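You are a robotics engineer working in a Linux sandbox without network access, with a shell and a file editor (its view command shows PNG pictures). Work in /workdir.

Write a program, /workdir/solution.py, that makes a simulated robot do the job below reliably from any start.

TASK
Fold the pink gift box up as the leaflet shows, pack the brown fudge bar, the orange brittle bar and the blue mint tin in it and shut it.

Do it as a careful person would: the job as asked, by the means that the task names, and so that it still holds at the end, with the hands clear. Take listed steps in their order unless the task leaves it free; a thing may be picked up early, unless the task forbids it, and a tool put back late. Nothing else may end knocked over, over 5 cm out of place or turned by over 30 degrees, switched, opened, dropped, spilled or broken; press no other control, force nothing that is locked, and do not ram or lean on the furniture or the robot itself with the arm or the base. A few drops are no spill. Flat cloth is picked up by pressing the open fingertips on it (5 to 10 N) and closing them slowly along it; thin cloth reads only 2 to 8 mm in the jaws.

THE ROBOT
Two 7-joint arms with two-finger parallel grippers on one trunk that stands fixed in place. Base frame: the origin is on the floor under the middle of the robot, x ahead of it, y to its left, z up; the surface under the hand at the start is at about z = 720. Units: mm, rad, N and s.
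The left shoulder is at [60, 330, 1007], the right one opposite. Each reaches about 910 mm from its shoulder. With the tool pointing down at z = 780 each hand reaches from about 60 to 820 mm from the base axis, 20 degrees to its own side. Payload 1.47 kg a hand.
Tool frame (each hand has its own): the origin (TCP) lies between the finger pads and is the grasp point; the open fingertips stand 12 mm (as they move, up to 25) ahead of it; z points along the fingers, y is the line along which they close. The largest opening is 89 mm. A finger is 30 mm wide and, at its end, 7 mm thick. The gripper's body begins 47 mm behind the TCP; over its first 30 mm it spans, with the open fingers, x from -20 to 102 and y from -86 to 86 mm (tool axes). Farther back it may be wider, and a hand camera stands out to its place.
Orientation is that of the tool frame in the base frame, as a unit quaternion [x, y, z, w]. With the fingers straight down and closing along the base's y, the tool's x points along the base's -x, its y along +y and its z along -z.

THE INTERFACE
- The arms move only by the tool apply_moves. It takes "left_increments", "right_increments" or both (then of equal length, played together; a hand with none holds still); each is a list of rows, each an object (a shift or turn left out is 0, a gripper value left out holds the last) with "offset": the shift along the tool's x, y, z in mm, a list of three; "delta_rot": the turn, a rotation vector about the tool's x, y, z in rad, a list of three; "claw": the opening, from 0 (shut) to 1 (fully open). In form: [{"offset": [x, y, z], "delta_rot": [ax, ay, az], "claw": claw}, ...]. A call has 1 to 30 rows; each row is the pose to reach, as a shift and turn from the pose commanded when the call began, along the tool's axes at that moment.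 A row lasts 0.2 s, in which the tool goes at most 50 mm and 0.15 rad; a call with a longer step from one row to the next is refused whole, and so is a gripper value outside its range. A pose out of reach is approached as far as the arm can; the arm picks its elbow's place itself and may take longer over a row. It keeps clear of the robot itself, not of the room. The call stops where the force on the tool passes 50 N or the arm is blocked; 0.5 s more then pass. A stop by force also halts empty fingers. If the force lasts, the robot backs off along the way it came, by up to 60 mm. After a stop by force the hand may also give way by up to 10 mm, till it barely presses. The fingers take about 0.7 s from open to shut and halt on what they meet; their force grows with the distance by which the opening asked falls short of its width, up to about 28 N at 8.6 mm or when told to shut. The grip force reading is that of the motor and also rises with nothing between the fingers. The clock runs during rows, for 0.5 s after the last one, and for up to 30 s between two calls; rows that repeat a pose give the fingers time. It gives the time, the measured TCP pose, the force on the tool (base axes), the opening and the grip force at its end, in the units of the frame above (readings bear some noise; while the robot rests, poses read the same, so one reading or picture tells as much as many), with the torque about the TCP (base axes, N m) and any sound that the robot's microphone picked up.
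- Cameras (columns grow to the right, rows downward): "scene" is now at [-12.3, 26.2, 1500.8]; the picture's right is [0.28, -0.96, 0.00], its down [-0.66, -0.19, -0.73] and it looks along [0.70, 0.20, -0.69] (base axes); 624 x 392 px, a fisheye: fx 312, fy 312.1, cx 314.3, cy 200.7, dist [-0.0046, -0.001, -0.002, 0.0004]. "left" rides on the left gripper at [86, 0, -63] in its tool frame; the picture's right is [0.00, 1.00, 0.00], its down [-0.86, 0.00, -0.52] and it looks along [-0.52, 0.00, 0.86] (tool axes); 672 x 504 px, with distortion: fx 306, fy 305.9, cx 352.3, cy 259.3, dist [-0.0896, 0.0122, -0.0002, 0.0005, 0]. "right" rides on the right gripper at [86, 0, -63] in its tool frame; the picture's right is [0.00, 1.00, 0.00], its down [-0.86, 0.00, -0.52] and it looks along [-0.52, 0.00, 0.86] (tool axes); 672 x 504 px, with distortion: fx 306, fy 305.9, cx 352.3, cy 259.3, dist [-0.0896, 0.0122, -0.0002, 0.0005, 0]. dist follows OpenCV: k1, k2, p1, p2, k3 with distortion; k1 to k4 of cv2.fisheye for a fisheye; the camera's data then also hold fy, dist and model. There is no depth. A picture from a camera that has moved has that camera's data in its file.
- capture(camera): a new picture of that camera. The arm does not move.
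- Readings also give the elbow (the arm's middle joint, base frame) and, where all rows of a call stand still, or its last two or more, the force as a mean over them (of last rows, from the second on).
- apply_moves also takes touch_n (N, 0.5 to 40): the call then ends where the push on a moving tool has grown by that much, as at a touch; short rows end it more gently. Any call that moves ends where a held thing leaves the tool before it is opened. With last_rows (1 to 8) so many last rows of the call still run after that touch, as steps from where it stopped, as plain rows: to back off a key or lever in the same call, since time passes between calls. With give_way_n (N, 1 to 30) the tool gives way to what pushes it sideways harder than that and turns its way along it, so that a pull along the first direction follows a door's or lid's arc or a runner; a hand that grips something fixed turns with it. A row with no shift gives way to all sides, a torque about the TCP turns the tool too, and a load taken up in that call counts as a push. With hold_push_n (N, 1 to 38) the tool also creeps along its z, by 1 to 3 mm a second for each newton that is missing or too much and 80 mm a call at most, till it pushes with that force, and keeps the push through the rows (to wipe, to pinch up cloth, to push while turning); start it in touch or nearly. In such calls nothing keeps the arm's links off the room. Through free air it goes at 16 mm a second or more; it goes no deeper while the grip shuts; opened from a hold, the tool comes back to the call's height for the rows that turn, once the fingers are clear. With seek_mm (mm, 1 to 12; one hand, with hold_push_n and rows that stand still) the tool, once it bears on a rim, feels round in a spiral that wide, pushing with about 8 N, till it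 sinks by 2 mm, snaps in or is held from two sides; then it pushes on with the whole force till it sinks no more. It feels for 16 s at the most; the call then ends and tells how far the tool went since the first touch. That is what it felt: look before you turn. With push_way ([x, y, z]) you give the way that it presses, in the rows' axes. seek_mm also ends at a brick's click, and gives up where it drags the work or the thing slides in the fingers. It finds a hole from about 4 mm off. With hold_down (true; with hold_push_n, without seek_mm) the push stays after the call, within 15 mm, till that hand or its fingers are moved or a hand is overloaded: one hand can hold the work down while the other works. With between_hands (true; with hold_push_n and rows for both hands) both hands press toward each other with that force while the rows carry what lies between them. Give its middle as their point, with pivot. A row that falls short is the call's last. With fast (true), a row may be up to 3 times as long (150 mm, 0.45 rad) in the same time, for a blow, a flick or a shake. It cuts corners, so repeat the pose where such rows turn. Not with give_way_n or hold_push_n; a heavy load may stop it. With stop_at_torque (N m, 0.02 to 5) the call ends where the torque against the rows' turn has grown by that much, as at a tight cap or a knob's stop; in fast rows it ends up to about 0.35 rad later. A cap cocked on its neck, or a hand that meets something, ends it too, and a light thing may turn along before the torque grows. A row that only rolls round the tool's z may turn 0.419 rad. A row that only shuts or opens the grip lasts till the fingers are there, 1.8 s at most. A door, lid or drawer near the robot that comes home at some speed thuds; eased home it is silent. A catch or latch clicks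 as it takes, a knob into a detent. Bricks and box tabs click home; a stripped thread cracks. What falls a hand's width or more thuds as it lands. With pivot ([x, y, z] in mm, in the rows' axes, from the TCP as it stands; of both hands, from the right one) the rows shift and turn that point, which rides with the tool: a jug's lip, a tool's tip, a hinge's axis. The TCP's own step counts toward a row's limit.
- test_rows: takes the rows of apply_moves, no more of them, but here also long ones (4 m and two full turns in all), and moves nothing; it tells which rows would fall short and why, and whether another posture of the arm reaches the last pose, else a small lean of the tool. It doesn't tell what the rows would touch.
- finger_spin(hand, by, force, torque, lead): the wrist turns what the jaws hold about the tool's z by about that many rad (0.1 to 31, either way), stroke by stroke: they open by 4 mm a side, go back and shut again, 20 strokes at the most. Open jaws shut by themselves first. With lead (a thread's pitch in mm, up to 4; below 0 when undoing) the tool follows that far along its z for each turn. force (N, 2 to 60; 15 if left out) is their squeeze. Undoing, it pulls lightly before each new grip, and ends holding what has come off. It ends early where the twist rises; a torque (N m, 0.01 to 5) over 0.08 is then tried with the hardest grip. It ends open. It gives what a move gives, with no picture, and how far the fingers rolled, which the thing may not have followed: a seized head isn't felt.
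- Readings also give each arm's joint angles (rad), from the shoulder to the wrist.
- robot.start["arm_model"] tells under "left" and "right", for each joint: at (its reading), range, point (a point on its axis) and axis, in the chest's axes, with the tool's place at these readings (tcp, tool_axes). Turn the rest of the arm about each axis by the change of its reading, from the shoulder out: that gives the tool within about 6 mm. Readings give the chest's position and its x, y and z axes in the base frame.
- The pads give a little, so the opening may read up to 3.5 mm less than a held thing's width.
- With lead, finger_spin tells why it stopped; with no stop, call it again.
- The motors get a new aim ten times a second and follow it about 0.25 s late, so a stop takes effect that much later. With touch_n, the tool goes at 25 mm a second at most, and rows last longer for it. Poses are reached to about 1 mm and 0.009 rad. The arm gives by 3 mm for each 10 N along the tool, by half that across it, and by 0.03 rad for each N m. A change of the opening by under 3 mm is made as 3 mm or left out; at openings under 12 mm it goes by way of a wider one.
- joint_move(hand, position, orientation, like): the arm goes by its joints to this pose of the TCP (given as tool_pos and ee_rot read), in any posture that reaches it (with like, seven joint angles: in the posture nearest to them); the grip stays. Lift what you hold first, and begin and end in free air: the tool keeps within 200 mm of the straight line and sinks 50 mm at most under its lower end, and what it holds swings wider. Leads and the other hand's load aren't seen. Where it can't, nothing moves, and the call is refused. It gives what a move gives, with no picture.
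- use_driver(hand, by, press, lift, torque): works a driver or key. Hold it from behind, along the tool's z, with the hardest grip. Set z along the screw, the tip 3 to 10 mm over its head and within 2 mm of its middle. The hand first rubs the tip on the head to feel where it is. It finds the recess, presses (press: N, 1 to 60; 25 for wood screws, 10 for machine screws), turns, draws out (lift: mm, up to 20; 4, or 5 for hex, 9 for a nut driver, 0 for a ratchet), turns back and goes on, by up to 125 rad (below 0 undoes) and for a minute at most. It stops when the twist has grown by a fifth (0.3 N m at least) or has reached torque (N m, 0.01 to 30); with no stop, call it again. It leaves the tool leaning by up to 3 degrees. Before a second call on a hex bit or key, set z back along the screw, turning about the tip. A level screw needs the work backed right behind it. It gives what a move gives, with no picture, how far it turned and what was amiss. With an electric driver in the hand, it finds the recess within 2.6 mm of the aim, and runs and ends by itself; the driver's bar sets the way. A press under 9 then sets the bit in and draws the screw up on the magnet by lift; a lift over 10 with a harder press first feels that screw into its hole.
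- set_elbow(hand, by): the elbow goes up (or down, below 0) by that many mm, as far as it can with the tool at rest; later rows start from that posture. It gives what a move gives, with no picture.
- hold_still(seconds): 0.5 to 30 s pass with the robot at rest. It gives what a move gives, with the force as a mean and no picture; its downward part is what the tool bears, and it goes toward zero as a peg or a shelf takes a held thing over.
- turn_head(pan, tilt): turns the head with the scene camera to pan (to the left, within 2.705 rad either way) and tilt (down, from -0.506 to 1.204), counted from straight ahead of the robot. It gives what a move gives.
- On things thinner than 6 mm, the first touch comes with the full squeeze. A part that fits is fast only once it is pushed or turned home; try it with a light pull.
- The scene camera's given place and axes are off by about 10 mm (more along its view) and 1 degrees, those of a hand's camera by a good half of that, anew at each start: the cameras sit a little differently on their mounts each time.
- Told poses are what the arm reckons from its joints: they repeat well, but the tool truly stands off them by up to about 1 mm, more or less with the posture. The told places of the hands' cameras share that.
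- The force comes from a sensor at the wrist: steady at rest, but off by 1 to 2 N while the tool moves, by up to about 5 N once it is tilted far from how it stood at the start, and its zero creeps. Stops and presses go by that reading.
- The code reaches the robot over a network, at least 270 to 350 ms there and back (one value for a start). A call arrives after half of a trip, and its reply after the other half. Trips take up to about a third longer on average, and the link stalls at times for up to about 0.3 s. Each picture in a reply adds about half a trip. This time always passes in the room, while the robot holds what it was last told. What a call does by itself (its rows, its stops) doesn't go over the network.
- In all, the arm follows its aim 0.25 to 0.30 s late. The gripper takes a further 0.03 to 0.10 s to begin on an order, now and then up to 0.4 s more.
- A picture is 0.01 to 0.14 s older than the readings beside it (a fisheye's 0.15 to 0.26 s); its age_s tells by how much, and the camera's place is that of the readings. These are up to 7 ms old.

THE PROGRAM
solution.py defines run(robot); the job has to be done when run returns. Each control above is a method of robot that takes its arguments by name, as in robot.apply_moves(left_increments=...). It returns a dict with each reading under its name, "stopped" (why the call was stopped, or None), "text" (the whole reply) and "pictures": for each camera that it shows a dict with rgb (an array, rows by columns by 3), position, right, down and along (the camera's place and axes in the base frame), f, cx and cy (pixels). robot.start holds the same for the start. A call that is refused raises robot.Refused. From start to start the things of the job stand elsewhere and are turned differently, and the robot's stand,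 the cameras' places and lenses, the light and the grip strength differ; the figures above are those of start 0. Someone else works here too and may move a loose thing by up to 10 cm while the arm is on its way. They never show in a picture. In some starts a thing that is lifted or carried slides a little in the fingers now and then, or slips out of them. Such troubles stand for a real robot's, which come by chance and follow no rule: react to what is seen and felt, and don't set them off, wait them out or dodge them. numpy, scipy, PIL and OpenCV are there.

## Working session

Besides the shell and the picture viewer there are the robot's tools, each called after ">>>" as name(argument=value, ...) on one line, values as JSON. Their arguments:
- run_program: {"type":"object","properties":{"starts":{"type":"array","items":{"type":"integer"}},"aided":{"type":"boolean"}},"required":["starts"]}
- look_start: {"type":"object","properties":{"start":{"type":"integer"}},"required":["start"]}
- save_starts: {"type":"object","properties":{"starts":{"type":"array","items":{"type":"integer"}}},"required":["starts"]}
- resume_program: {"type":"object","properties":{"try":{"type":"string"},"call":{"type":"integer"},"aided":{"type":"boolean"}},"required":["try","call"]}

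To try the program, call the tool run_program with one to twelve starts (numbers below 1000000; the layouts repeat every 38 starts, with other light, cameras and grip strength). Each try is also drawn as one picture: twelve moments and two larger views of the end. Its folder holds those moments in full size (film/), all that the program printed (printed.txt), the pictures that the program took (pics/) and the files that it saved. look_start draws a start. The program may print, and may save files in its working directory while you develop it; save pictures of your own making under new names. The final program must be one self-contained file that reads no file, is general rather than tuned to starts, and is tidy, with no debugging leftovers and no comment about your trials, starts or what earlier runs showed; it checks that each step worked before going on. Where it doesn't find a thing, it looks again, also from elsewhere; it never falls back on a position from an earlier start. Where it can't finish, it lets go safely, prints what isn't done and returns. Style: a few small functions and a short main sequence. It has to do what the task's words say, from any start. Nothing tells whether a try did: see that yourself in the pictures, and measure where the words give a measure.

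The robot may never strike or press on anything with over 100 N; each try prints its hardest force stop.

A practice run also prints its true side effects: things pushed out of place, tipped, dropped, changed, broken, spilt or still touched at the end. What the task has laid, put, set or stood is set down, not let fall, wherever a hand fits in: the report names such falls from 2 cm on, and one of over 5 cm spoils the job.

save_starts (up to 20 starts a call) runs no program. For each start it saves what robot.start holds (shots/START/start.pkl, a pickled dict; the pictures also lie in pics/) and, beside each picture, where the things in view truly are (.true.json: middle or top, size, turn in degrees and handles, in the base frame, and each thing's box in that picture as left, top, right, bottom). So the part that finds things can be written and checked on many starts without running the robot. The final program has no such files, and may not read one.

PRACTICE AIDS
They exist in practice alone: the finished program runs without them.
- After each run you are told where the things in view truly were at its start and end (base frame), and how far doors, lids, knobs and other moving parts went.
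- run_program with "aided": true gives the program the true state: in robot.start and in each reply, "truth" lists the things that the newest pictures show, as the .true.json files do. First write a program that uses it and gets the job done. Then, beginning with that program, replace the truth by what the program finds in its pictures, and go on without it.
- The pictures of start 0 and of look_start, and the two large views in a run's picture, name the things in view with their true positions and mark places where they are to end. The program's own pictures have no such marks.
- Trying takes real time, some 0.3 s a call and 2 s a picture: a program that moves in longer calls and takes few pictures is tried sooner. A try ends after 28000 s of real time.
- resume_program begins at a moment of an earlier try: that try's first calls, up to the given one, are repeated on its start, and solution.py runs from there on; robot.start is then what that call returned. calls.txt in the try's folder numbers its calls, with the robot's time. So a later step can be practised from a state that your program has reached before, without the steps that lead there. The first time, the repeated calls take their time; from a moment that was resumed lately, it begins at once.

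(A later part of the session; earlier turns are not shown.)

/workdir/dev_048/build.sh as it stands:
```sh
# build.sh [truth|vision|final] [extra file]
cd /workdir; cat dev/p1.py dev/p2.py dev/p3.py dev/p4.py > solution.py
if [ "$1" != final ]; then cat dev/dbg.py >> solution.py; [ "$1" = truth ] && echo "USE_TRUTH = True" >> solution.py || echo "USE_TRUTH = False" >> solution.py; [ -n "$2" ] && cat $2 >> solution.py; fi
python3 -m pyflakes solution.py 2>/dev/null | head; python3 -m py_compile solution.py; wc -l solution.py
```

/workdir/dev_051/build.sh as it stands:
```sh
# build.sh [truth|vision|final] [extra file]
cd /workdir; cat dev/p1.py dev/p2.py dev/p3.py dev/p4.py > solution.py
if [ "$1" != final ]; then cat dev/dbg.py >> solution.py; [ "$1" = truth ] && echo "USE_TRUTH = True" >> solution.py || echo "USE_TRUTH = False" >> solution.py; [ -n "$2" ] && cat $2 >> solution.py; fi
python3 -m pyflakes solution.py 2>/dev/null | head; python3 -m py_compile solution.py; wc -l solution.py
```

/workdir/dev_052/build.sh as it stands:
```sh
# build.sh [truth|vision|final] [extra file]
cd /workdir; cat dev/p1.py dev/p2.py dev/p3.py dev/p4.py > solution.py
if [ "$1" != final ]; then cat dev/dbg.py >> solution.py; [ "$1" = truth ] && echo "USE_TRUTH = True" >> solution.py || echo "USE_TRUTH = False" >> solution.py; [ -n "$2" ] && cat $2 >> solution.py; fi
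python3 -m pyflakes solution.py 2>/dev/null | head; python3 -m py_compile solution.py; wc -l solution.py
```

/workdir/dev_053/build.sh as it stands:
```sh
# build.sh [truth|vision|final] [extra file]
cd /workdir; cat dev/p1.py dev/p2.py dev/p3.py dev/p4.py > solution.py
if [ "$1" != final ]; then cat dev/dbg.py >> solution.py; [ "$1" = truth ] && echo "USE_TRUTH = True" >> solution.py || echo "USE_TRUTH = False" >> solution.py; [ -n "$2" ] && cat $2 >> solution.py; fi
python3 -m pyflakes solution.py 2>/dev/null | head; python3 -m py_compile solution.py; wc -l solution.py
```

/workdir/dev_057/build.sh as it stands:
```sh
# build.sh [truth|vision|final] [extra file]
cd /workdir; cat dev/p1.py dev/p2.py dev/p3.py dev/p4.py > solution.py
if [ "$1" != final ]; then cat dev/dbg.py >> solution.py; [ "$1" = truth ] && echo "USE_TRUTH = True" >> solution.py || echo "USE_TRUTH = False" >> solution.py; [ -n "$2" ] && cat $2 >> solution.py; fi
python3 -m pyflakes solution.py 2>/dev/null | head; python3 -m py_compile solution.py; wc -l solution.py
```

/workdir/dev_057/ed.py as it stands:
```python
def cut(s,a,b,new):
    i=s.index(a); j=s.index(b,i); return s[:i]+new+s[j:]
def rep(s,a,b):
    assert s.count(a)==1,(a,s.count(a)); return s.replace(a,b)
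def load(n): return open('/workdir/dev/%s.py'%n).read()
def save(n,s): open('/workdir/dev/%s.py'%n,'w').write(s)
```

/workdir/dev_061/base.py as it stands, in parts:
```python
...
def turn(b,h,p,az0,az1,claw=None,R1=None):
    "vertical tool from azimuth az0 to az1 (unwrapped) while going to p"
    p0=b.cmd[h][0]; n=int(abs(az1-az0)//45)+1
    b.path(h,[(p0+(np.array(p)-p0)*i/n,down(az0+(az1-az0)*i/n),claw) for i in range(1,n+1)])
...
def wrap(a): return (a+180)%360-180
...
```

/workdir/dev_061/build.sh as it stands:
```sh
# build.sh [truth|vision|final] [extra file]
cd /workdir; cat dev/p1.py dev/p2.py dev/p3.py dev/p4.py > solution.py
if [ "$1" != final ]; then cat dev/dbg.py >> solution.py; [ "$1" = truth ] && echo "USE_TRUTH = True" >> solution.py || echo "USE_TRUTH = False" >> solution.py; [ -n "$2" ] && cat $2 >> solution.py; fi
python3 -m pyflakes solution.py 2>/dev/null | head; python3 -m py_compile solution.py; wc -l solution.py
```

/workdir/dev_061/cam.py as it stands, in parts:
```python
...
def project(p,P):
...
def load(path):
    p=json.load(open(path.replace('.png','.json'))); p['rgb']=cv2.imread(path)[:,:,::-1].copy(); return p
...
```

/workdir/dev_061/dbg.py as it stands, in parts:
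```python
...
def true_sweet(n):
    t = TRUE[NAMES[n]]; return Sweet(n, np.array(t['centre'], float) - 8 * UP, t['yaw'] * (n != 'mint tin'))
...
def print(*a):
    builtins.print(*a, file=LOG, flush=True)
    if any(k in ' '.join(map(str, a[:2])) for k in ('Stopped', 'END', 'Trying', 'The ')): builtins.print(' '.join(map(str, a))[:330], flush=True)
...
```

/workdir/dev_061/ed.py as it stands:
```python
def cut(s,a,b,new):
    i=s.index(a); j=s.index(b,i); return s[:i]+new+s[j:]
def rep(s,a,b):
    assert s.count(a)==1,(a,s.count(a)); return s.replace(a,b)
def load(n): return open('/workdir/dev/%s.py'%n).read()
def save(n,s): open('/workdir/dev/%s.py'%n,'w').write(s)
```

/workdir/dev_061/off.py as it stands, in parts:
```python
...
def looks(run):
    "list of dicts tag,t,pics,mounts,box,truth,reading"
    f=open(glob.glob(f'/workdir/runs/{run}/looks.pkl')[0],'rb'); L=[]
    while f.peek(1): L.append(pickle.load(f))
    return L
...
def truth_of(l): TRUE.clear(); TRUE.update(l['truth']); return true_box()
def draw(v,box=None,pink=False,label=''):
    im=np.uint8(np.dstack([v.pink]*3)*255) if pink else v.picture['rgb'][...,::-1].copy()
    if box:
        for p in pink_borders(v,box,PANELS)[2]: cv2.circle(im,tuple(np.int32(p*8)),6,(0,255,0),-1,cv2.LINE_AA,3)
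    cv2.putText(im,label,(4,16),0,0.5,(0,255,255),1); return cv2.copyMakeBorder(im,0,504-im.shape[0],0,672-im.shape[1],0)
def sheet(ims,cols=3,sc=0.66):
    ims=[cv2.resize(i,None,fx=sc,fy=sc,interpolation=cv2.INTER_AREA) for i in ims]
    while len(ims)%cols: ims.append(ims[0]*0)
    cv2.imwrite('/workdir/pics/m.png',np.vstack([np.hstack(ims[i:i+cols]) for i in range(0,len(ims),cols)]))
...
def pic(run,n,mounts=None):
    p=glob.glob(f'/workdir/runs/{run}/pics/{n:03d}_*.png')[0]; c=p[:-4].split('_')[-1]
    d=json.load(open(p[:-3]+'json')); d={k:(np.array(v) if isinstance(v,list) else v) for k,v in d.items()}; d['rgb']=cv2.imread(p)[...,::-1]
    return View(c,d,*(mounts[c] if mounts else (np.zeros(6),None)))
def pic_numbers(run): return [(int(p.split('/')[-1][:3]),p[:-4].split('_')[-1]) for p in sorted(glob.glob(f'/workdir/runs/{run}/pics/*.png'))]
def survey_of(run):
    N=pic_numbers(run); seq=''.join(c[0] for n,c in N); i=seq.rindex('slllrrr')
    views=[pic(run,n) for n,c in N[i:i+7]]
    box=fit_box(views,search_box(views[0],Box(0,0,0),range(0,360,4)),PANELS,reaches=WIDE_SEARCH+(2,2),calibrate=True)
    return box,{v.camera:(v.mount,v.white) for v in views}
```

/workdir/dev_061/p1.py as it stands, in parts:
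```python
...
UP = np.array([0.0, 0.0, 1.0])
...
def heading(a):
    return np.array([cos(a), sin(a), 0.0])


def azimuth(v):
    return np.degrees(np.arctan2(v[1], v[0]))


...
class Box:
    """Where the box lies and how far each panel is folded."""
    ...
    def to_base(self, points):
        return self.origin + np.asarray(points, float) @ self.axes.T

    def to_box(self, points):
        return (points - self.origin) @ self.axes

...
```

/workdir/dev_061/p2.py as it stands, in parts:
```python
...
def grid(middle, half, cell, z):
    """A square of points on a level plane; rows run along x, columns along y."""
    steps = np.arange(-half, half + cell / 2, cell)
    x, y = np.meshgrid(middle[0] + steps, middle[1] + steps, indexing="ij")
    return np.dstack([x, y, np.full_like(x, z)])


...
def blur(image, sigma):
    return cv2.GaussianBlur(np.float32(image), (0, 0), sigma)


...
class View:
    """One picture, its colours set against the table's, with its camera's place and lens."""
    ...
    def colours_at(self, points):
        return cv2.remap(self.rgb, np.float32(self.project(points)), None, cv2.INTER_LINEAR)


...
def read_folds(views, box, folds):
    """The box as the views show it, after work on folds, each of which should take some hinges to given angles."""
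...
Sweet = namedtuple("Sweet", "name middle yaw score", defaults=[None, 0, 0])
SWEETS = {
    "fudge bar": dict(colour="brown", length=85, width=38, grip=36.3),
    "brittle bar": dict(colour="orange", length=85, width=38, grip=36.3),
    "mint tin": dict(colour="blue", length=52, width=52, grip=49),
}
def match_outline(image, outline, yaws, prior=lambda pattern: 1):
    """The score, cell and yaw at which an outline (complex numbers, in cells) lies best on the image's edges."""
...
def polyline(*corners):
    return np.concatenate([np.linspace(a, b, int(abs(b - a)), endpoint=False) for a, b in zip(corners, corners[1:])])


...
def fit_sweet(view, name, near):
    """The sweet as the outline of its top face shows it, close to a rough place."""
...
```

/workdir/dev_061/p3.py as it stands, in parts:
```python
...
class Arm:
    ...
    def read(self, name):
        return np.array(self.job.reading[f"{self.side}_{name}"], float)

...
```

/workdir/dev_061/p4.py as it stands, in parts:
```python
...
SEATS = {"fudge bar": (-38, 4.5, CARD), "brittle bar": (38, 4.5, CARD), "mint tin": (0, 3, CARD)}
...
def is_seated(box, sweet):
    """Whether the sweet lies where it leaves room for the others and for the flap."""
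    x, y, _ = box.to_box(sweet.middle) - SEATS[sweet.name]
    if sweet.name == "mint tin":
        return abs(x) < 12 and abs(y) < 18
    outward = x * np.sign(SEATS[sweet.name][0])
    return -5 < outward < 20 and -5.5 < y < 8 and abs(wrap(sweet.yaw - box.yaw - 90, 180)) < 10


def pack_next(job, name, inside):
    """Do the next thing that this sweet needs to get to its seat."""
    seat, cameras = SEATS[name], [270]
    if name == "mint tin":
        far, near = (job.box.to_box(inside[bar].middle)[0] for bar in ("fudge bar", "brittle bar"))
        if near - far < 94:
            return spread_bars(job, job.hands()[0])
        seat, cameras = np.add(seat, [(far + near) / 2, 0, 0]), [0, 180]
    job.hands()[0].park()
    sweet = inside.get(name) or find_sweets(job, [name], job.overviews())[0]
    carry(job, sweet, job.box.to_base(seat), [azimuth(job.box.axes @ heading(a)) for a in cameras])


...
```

View /workdir/runs/061_start96/film.png

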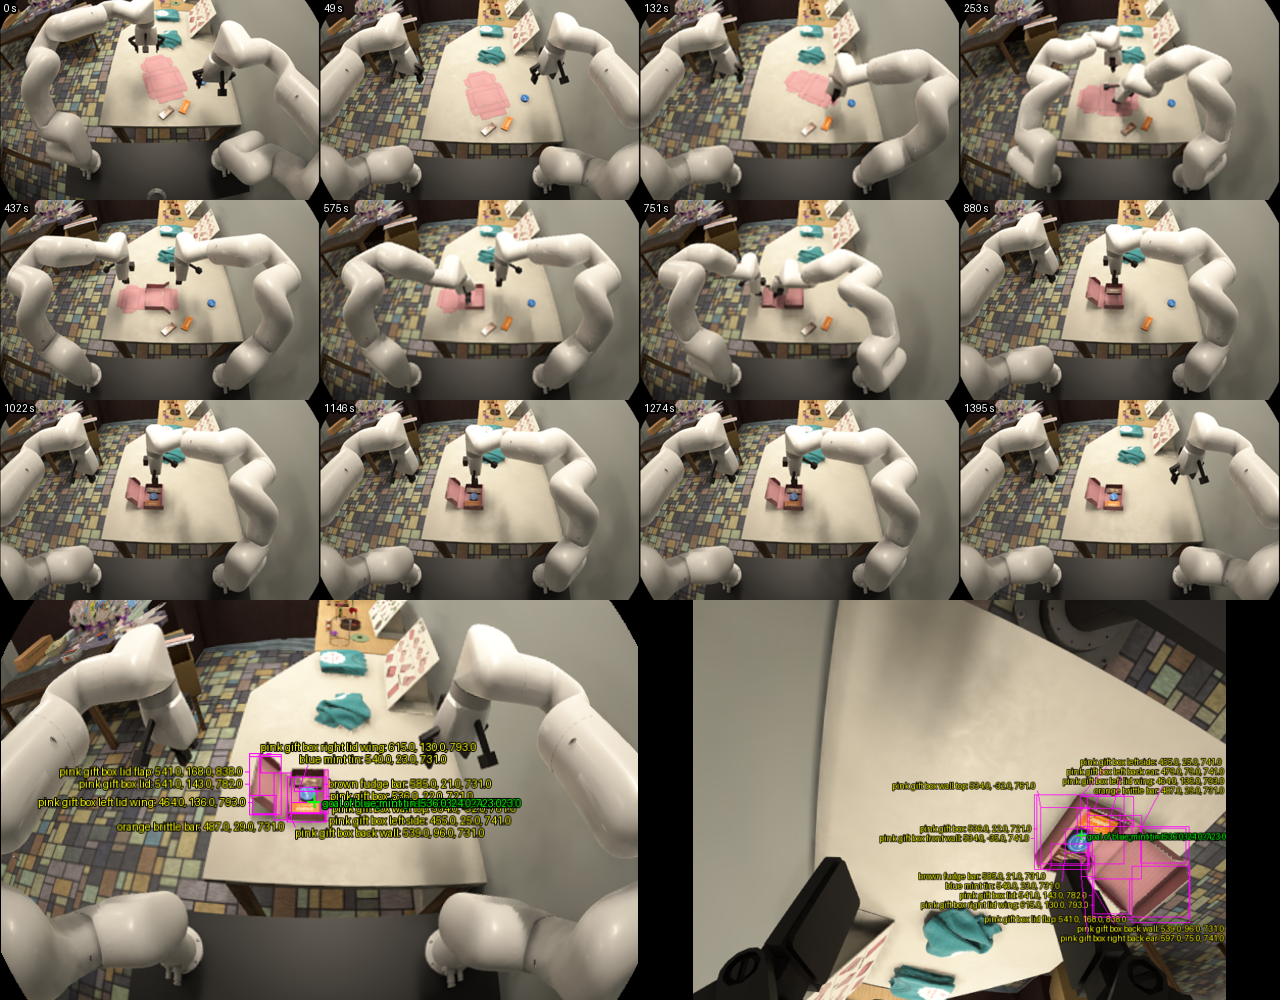

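```bash
cd /workdir && cat dev/res2.py; cat dev/x.py; cat > dev/t14.py <<'E'
exec(open('/workdir/dev/off.py').read())
run=sys.argv[1]
box,cams=survey_of(run)
pickle.dump(cams,open(f'/workdir/runs/{run}/cams.pkl','wb'))
N=pic_numbers(run); print(box.origin,box.yaw,N[-1], ''.join(c[0] for n,c in N))
E
python3 dev/t14.py 061_start96; grep -c capture runs/061_start96/calls.txt; head -454 runs/061_start96/calls.txt | grep -c capture
```

```text
# harness for resuming an unaided try (no looks.pkl): SHOT = a saved start of the same layout
def r_init(job, robot):
    st = pickle.load(open('/workdir/shots/%d/start.pkl' % SHOT, 'rb'))
    job.robot, job.reading = robot, {**st, **robot.start}
    job.arms = [Arm(job, side) for side in ('left', 'right')]
    job.table = Table(View('scene', st['pictures']['scene'], np.zeros(6)))
    job.cameras, job.box = dict.fromkeys(MOUNT_DOUBT, (np.zeros(6), None)), Box(0, 0, 0); JOB.append(job)
    for a in job.arms: a.width = None
    note_truth(robot.start)
Job.__init__ = r_init
def say(job, *a):
    job.look('left', 'right'); t = true_box(); builtins.print('%4.0f' % job.reading['clock'], *a, job.box.to_box(t.origin)[:2], t.yaw, brief(t, SHOW), flush=True)
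SHOW = ('back', 'lid', 'flap', 'near wing', 'far wing', 'near back ear', 'far back ear')
def tell(arm):
    p = arm.measured(); return '%s %s F%s' % (arm.side[0], arm.job.box.to_box(p.position + p.axes @ [-15, 0, tip_length(arm.read('width'))]), arm.force() @ arm.job.box.axes)
def only(step):
    global run
    def run(robot):
        try: step(Job(robot))
        except Exception: builtins.print(traceback.format_exc()[-600:])
SHOT=3; exec(open('/workdir/dev/res2.py').read())
def say(job, *a):
    job.look('left', 'right'); t = true_box(); builtins.print('%4.0f' % job.reading['clock'], *a, job.box.to_box(t.origin)[:2], t.yaw, [t.angles[n] for n in ('back', 'lid', 'near back ear', 'far back ear', 'near side', 'far side')], flush=True)
def step(job):
    job.look(); t = true_box()
    job.box = t; fore, aft = job.hands()
    yaw = azimuth(aft.aim.axes[:, 0]) - 90
    b = Box(*t.origin[:2], yaw, t.angles)
    d = (aft.aim.position - Stroke(aft, b, (0, 0), 90).pose(236, 0).position)[:2]
    job.box = b.changed((*d, 0)); builtins.print('err', t.to_box(job.box.origin), yaw, t.yaw, brief(t))
    globals()['check_box'] = lambda *a: None
    D = Stroke.drive
    def drive(self, points, step):
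        if len(points) >= 4:
            for p in points: D(self, [p], step); say(job, p, tell(aft))
        else: D(self, points, step); say(job, tell(aft))
    Stroke.drive = drive
    lift_lid(job); say(job, 'end')
only(step)
163
116Traceback (most recent call last):
  File "/workdir/dev/t14.py", line 3, in <module>
    box,cams=survey_of(run)
             ~~~~~~~~~^^^^^
  File "<string>", line 36, in survey_of
ValueError: substring not found
```

```bash
cd /workdir && sed -i "s/i=seq.rindex('slllrrr')/i=max(seq.rfind('slllrrr'),seq.rfind('srrrlll'))/" dev/off.py && python3 dev/t14.py 061_start96; ls runs/061_start96/pics | grep png | sed -n '95,125p' | tr '\n' ' '
```

```text
[534.8  14.8 720. ] -1.2630932020948313 (693, 'left') lrsssslrslrslrslrrrslrslrslrslrslrsrrrllllrsrllrsrllrsrlrlsrlrlsrllrsrllrsrllrsrllrsrlsrlslrrrrsrlslrrrrsrlsrlslrrrrsrlllsrlllsrlllsrlllsrlllsrlllsrlllsrlllsrlllsrlll
427_right.png 434_scene.png 435_right.png 436_left.png 439_scene.png 440_left.png 441_right.png 444_right.png 447_right.png 452_right.png 459_scene.png 460_right.png 461_left.png 469_scene.png 470_right.png 471_left.png 474_scene.png 475_left.png 476_right.png 479_right.png 482_right.png 487_right.png 494_scene.png 495_right.png 496_left.png 500_left.png 504_left.png 515_scene.png 516_right.png 517_left.png 521_left.png 
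```

```bash
cd /workdir && cat > dev/t15.py <<'E'
exec(open('/workdir/dev/off.py').read())
run='061_start96'; cams=pickle.load(open(f'/workdir/runs/{run}/cams.pkl','rb'))
A={'front':89,'top':80,'inner':99,'back':29,'lid':25,'flap':55}
for s in('near','far'): A.update({s+' side':91,s+' wing':96,s+' front ear':90,s+' back ear':86})
box=Box(536,22,-2,A); ims=[]
for ns in ((434,435,436),(459,460,461),(469,470,471),(494,495,496),(515,516,517)):
    V=[pic(run,n,cams) for n in ns]; b=read_folds(V,box,[]); v=V[1]; im=draw(v,b)
    out=[]
    for name in SEATS:
        s=fit_sweet(v,name,b.to_base(SEATS[name]))
        if s.score>.42:
            out.append((name[0],b.to_box(s.middle)[:2],round(wrap(s.yaw-b.yaw-90,180)),round(s.score,2)))
            L,W=SWEETS[name]['length']/2,SWEETS[name]['width']/2
            c=np.array([s.middle+16*UP+turn(UP,s.yaw)@[x*L,y*W,0] for x,y in((1,1),(1,-1),(-1,-1),(-1,1))])
            cv2.polylines(im,[np.int32(v.project(c)*8)],True,(0,255,255),1,cv2.LINE_AA,3)
    print(b.origin,round(b.yaw,1),out); ims.append(im[150:450,170:530])
sheet(ims,3,1.6)
E
python3 dev/t15.py
```

```text
[544.1  20.2 720. ] -0.4 [('f', array([-39. ,   2.5]), 0, np.float64(0.71))]
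[544.2  20.1 720. ] -0.5 [('f', array([-39. ,   2.5]), 0, np.float64(0.7)), ('b', array([37. ,  5.5]), 0, np.float64(0.79))]
[544.1  20.2 720. ] -0.5 [('f', array([-48.1,  -2.4]), -3, np.float64(0.59)), ('b', array([48. ,  6.4]), 0, np.float64(0.78))]
[543.9  20.2 720. ] -0.5 [('f', array([-48.1,  -2.4]), -3, np.float64(0.63)), ('b', array([48. ,  6.4]), 0, np.float64(0.83)), ('m', array([0., 4.]), -90, np.float64(0.88))]
[540.  21. 720.] -1.0 [('f', array([-48.1,  -2.3]), -2, np.float64(0.62)), ('b', array([48. ,  5.3]), 1, np.float64(0.78)), ('m', array([0., 4.]), -89, np.float64(0.86))]
```

View /workdir/pics/m.png

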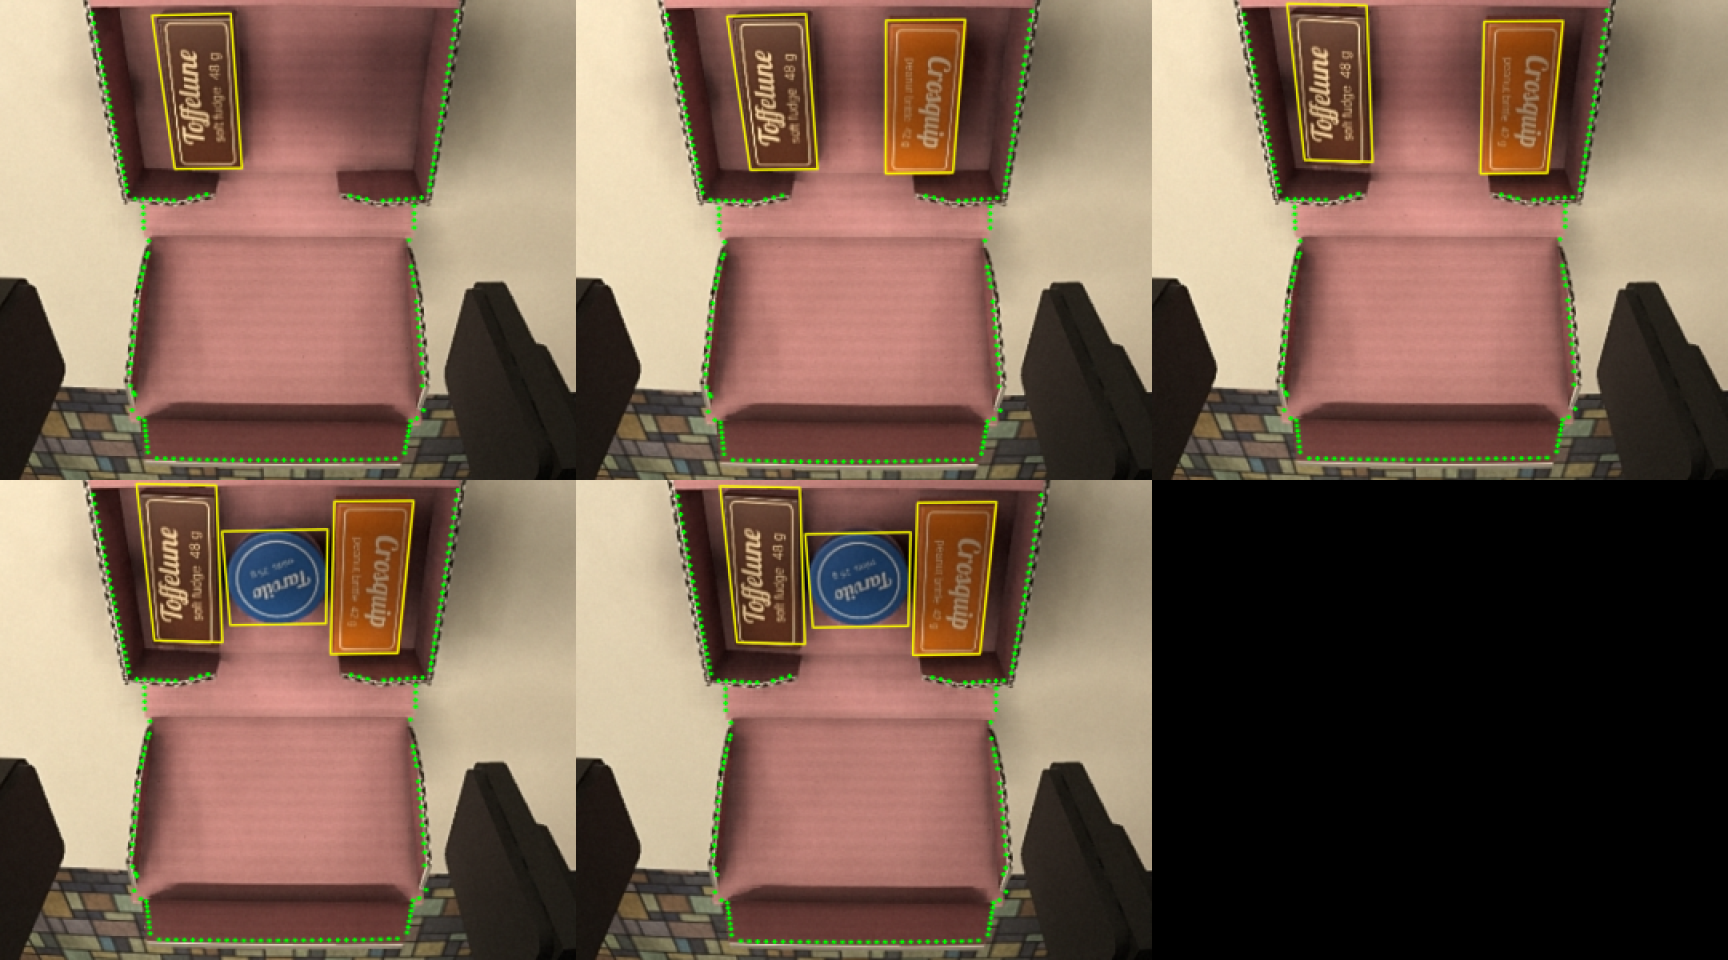

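```bash
cd /workdir && cat dev/tv5.py | head -30; cat > dev/t16.py <<'E'
exec(open('/workdir/dev/off.py').read())
# collect close views of sweets with truth
D=[]
for d in sorted(glob.glob('/workdir/runs/05[123]*/looks.pkl')):
    run=d.split('/')[-2]
    for l in looks(run):
        tag=l['tag']
        if not('see_sweet' in tag or 'look_inside' in tag or tag.endswith('pick_up') or 'find_sweets' in tag): continue
        D.append((run,l))
print(len(D), {l['tag'] for r,l in D}); r,l=D[5]; print({k:v for k,v in l['truth'].items() if 'bar' in k})
E
python3 dev/t16.py | cut -c1-1500
```

```text
exec(open('/workdir/dev/off.py').read())
import os
rows=[]
for run in sorted(os.listdir('/workdir/runs')):
    if run[:3] not in sys.argv[1:]: continue
    for i,l in enumerate(looks(run)):
        if 'see_sweet' not in l['tag'] or not l['truth']: continue
        truth_of(l); v=views_of(l)[0]; tcp=np.array(l['reading'][v.camera+'_tool_pos'])
        n=min(SWEETS,key=lambda n:np.linalg.norm((true_sweet(n).middle-tcp)[:2])); t=true_sweet(n)
        if np.linalg.norm((t.middle-tcp)[:2])>40: print('moved',run,i,(t.middle-tcp)[:2]); continue
        t0=time.time(); s=fit_sweet(v,n,np.r_[tcp[:2],t.middle[2]]); 
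        rows.append((tcp[2]<760,s.score,np.linalg.norm((s.middle-t.middle)[:2]),abs(wrap(s.yaw-t.yaw,180)),time.time()-t0))
        if s.score<0.5 or rows[-1][2]>4: print(run,i,n,'low' if tcp[2]<760 else 'high','%.2f'%s.score,(s.middle-t.middle)[:2],wrap(s.yaw-t.yaw,180))
R=np.array(rows); np.set_printoptions(precision=2)
for k in (0,1): print(k,(R[:,0]==k).sum(),np.percentile(R[R[:,0]==k,1:],[0,10,50,90,100],axis=0).T)
1432 {'work_toward/put_aside/carry/pick_up', 'pack_sweets/pack_next/find_sweets/overviews', 'work_toward/find_sweets/overviews/glance', 'pack_next/find_sweets/overviews/glance', 'pack_sweets/pack_next/carry/pick_up', 'run/lay_ready/find_sweets/overviews', 'put_aside/carry/pick_up/see_sweet', 'run/pack_sweets/look_inside/see_box', 'pick_up/clearest/<genexpr>/see_sweet', 'lay_ready/find_sweets/overviews/glance', 'pack_next/carry/pick_up/see_sweet', 'lay_ready/work_toward/find_sweets/overviews'}
{'brown fudge bar': {'name': 'brown fudge bar', 'centre': [665.0, 170.0, 728.0], 'size': [85.0, 38.0, 16.0], 'yaw': -180.0, 'tilt': 0, 'foot_top_z': [720.0, 736.0]}, 'orange brittle bar': {'name': 'orange brittle bar', 'centre': [360.0, -276.0, 728.0], 'size': [85.0, 38.0, 16.0], 'yaw': -175.0, 'tilt': 0, 'foot_top_z': [720.0, 736.0]}}
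```

```bash
cd /workdir && cat > dev/t16.py <<'E'
exec(open('/workdir/dev/off.py').read())
# collect close views of sweets with truth -> /tmp/close.pkl
D=[]
for d in sorted(glob.glob('/workdir/runs/05[123]*/looks.pkl')):
    run=d.split('/')[-2]
    for l in looks(run):
        tag=l['tag']
        if not l['truth'] or not('see_sweet' in tag or 'look_inside' in tag or tag.endswith('pick_up')): continue
        t=truth_of(l)
        if 'look_inside' in tag:
            cam='left' if t.mirror>0 else 'right'
            for n in SWEETS:
                s=true_sweet(n)
                if np.linalg.norm(s.middle-t.origin)<70: D.append((run,'inside',cam,l['pics'][cam],l['mounts'][cam],tuple(s),t.to_box(s.middle),t.axes))
        else:
            cam=list(l['pics'])[0]; tcp=np.array(l['reading'][cam+'_tool_pos'])
            s=min(map(true_sweet,SWEETS),key=lambda s:np.linalg.norm((s.middle-tcp)[:2]))
            if np.linalg.norm((s.middle-tcp)[:2])<40: D.append((run,('low' if tcp[2]<760 else 'high')+('' if t.angles['front']>5 else '0'),cam,l['pics'][cam],l['mounts'][cam],tuple(s),None,None))
pickle.dump(D,open('/tmp/close.pkl','wb')); print(len(D))
ims=[]
for name in ('fudge bar','brittle bar'):
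    acc=[]
    for run,kind,cam,p,m,s,_,_ in D:
        s=Sweet(*s)
        if s.name==name and kind=='high' and len(acc)<3:
            v=View(cam,{**p,'rgb':cv2.imdecode(p['rgb'],1)},*m)
            g=grid((0,0),55,0.25,16)@turn(UP,s.yaw).T+s.middle
            im=np.uint8(np.clip(v.colours_at(g)[...,::-1]*200,0,255))[:,100:-100].copy()
            cv2.rectangle(im,(120-76,220-170),(120+76,220+170),(0,255,0)); acc.append(im)
    ims+=acc
sheet(ims,6,1.1)
P=np.array([d[6] for d in D if d[1]=='inside' and 'bar' in d[5][0]]); print(np.percentile(P[abs(P[:,0])<43,1],[0,5,50,95,100]),np.percentile(P[abs(P[:,0])>43,1],[0,5,50,95,100]))
E
python3 dev/t16.py | cut -c1-1500
```

```text
662
[2.  2.6 4.3 6.2 8.7] [1.4 2.3 4.5 7.2 9.5]
```

View /workdir/pics/m.png

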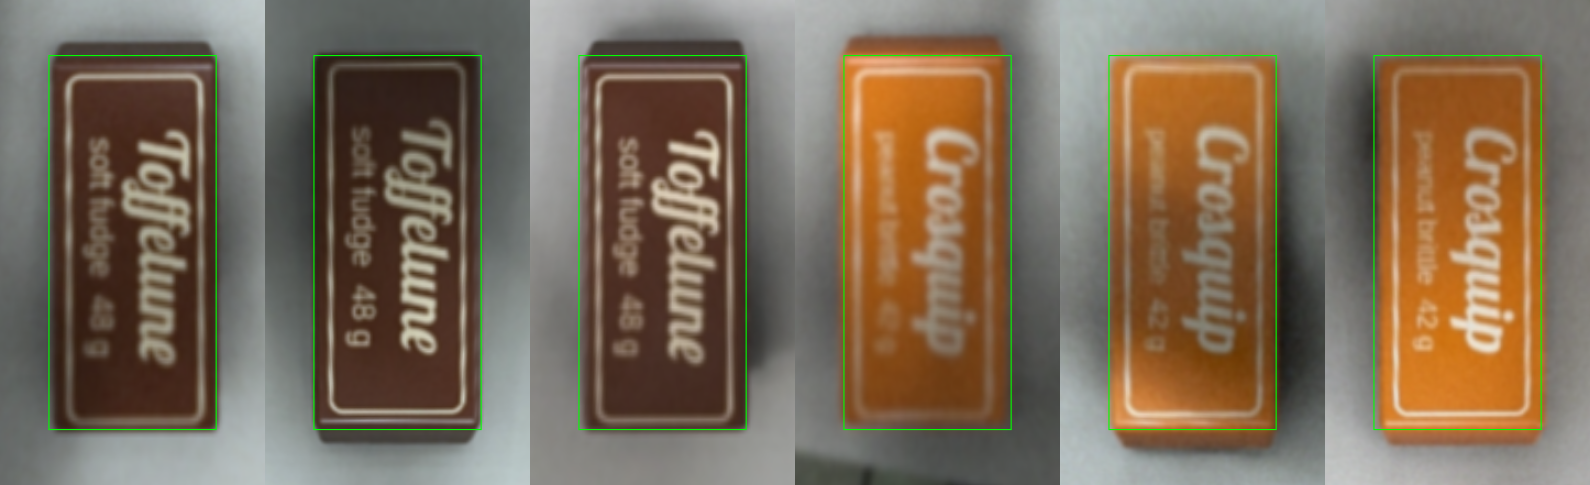

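```bash
cd /workdir && cat > dev/t17.py <<'E'
exec(open('/workdir/dev/off.py').read())
D=[d for d in pickle.load(open('/tmp/close.pkl','rb')) if 'bar' in d[5][0] and d[1] in ('inside','high')]
def rect(l,w): c=(l+1j*w)/2; return polyline(c,-c.conjugate(),-c,c.conjugate(),c)
def fit(view,s,outlines,h):
    points=grid(s.middle+[.3,.4,0],60,1.0,s.middle[2]+h); rgb=blur(view.colours_at(points),0.8)
    o=np.concatenate([rect(*x) for x in outlines])
    score,cell,yaw=match_outline(rgb,o,3*np.round(s.yaw/3)+np.array([-3,0,3]))
    return score,points[cell]
VAR={'now':([(83,36)],16),'frame':([(79,30)],16),'both':([(84,37),(79,30)],16),'ridge':([(81.5,32.5),(76.5,27.5)],16),'all':([(85,38),(81.5,32.5),(76.5,27.5)],16),'81x36':([(81.5,36)],16)}
R={k:[] for k in VAR}
for run,kind,cam,p,m,s,_,_ in D:
    s=Sweet(*s); v=View(cam,{**p,'rgb':cv2.imdecode(p['rgb'],1)},*m)
    a=heading(s.yaw); a=a*np.sign(a@(s.middle-v.eye))
    for k,(o,h) in VAR.items():
        sc,pt=fit(v,s,o,h); R[k].append((kind=='inside',sc,(pt-s.middle)@a,(pt-s.middle)@np.cross(UP,a)))
np.set_printoptions(precision=2)
for k in VAR:
    r=np.array(R[k])
    for i in (0,1): q=r[r[:,0]==i]; print(k,i,len(q),'score',np.percentile(q[:,1],[0,5,50]),'along',np.percentile(q[:,2],[0,5,50,95,100]),'across',np.percentile(q[:,3],[0,5,95,100]))
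E
python3 dev/t17.py | cut -c1-200
```

```text
now 0 79 score [0.71 0.75 0.81] along [-1.76 -0.99  0.68  1.81  2.67] across [-2.4  -2.35  1.33  2.6 ]
now 1 232 score [0.57 0.65 0.74] along [-1.64 -0.72  0.52  1.58  1.77] across [-3.32 -2.3   1.57  3.7 ]
frame 0 79 score [0.64 0.72 0.8 ] along [-3.3  -1.33 -0.44  3.4   3.7 ] across [-2.02 -1.58  1.72  2.66]
frame 1 232 score [0.56 0.62 0.77] along [-8.45 -2.56 -0.49  2.6  20.73] across [-35.03  -2.56   2.32  33.02]
both 0 79 score [0.63 0.67 0.75] along [-2.3  -1.46  0.31  2.4   2.42] across [-2.4  -1.68  1.7   2.61]
both 1 232 score [0.51 0.59 0.67] along [-2.72 -1.62  0.54  1.57  2.56] across [-3.24 -2.41  2.08  2.34]
ridge 0 79 score [0.61 0.67 0.76] along [-3.4  -0.47  0.81  1.69  2.18] across [-1.19 -1.12  0.95  1.61]
ridge 1 232 score [0.5  0.55 0.71] along [-8.45 -1.41  0.39  0.66  2.56] across [-2.71 -1.31  1.3  33.02]
all 0 79 score [0.66 0.7  0.77] along [-1.76 -0.49  0.7   1.67  2.18] across [-1.37 -1.12  0.95  1.61]
all 1 232 score [0.52 0.57 0.65] along [-2.64 -0.64  0.47  0.66  1.67] across [-1.64 -1.31  0.71  1.71]
81x36 0 79 score [0.72 0.73 0.8 ] along [-3.08 -2.33  0.7   3.27  4.  ] across [-2.56 -2.25  1.05  2.6 ]
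81x36 1 232 score [0.56 0.64 0.74] along [-1.64 -0.7   0.38  0.68  1.65] across [-2.71 -2.3   1.75  3.7 ]
```

```bash
cd /workdir && python3 - <<'E'
exec(open('/workdir/dev/ed.py').read())
s=load('p4')
s=rep(s,'''    """Whether the sweet lies where it leaves room for the others and for the flap."""''','''    """Whether the sweet leaves room for the others and for the flap; a bar that has been slid aside has more leeway."""''')
s=rep(s,'''    return -5 < outward < 20 and -5.5 < y < 8 and abs(wrap(sweet.yaw - box.yaw - 90, 180)) < 10
''','''    leeway = 12 if outward > 5 else 7
    return -6 < outward < 22 and abs(y) < leeway and abs(wrap(sweet.yaw - box.yaw - 90, 180)) < 1.4 * leeway
''')
s=rep(s,'near - far < 94','near - far < 90')
save('p4',s)
E
awk 'length>120' dev/p4.py
cat > dev/t18.py <<'E'
exec(open('/workdir/dev/off.py').read())
D=[d for d in pickle.load(open('/tmp/close.pkl','rb')) if d[1]=='inside']
R={}
for run,kind,cam,p,m,s,b,axes in D:
    s=Sweet(*s); v=View(cam,{**p,'rgb':cv2.imdecode(p['rgb'],1)},*m)
    f=fit_sweet(v,s.name,s.middle+axes@(np.array(SEATS[s.name])-b)); q=b+(f.middle-s.middle)@axes
    R.setdefault((s.name,abs(b[0])>43),[]).append((f.score,abs(q[0]),q[1],wrap(f.yaw-azimuth(axes[:,1]),180),abs(b[0])))
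np.set_printoptions(precision=2)
for k,r in R.items(): print(k,len(r),*np.percentile(r,[0,50,100],axis=0).T)
E
python3 dev/t18.py
```

```text
('fudge bar', np.False_) 63 [0.61 0.75 0.83] [36.   39.98 42.13] [1.45 4.47 6.71] [-3.  0.  2.] [37.33 38.4  40.73]
('brittle bar', np.False_) 31 [0.67 0.75 0.84] [34.87 36.09 38.65] [2.57 5.29 9.56] [-3. -1.  2.] [35.92 37.79 38.84]
('fudge bar', np.True_) 69 [0.61 0.71 0.8 ] [46.84 48.98 51.18] [1.74 4.33 6.86] [-3.  0.  3.] [48.1  49.51 51.  ]
('brittle bar', np.True_) 69 [0.59 0.75 0.85] [45.98 48.   50.14] [ 2.13  5.31 10.32] [-5. -1.  4.] [47.13 48.91 50.08]
('mint tin', np.False_) 31 [0.75 0.87 0.92] [0.  1.  4.2] [0.08 3.95 7.13] [-90. -84.  89.] [0.   0.79 3.93]
```

```bash
cd /workdir && sed -i 's/leeway = 12 if outward > 5 else 7/leeway = 12 if outward > 6 else 7/' dev/p4.py && grep -c "slipped" runs/0[456]*/printed.txt | grep -v ":0"; for f in $(grep -l slipped runs/0[456]*/printed.txt); do d=$(dirname $f); [ -f $d/trace.txt ] && grep -n -i -E "left the|leaves|slip|thud|lost" $d/trace.txt | cut -c1-220 | head -8; done; cat runs/0[56]*/printed.txt | grep Trying | sed 's/.*Trying/Trying/' | sort | uniq -c | sort -rn | head -40
```

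```text
runs/051_start42/printed.txt:1
runs/052_start52/printed.txt:1
runs/052_start53/printed.txt:1
runs/057_start80/printed.txt:1
358:1179   bring/hover/rise r [-239.2   30.4   73.9] F[0.2 0.3 0.1] w49.3/0 stopped in row 2 (right hand): the held thing left the tool; the commanded pose is now the measured one  q[ 0.3  1.   0.   1.   0.1  0.7 -0.2] z
304:1018   bring/hover/rise r [-254.3 -242.3   72.1] F[-0.2  0.4 -0.1] w48.7/0 stopped in row 2 (right hand): the held thing left the tool; the commanded pose is now the measured one  q[ 0.2  1.1 -0.   1.  -0.1  0.8  0.2
283: 878   bring/hover/rise r [-213.   314.6   77.1] F[ 0.3 -0.1 -0.1] w48.7/0 stopped in row 2 (right hand): the held thing left the tool; the commanded pose is now the measured one  q[-0.1  0.9  0.   1.1 -0.   1.1 -0. 
     19 Trying again to lay the blank ready: the fudge bar has moved
     17 Trying again to lay the blank ready: out of reach
     14 Trying again to pack the fudge bar: the fudge bar has moved
     14 Trying again to pack the fudge bar: out of reach
     11 Trying again to pack the fudge bar: the fingers have no room beside the fudge bar
      8 Trying again to lay the blank ready: the blank moved
      4 Trying again to lay the blank ready: the fudge bar is not under the hand
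      4 Trying again to lay the blank ready: the fingers have no room beside the fudge bar
      3 Trying again to pack the mint tin: the mint tin slipped out
      3 Trying again to lay the blank ready: the fudge bar was not gripped
      2 Trying again to pack the mint tin: the box has moved
      2 Trying again to pack the fudge bar: stopped (left hand): the held thing left the tool; the commanded pose is now the measured one
      2 Trying again to lay the blank ready: stopped (right hand): the held thing left the tool; the commanded pose is now the measured one
      1 Trying again to pack the mint tin: the mint tin is not under the hand
      1 Trying again to pack the mint tin: stopped (left hand): the held thing left the tool; the commanded pose is now the measured one
      1 Trying again to pack the fudge bar: the fudge bar was not gripped
      1 Trying again to pack the fudge bar: the fudge bar is not under the hand
      1 Trying again to pack the brittle bar: the fingers have no room beside the brittle bar
      1 Trying again to pack the brittle bar: the brittle bar has moved
      1 Trying again to pack the brittle bar: stopped (right hand): the held thing left the tool; the commanded pose is now the measured one
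      1 Trying again to lay the blank ready: the mint tin slipped out
      1 Trying again to lay the blank ready: the brittle bar was not gripped
      1 Trying again to lay the blank ready: the brittle bar has moved
      1 Trying again to lay the blank ready: stopped (left hand): the held thing left the tool; the commanded pose is now the measured one
      1 Trying again to fold the far side up: something is in the hand's way
```

```bash
cd /workdir && bash dev/build.sh final && rm -rf dev_062 && cp -r dev dev_062
```

```text
1630 solution.py
```

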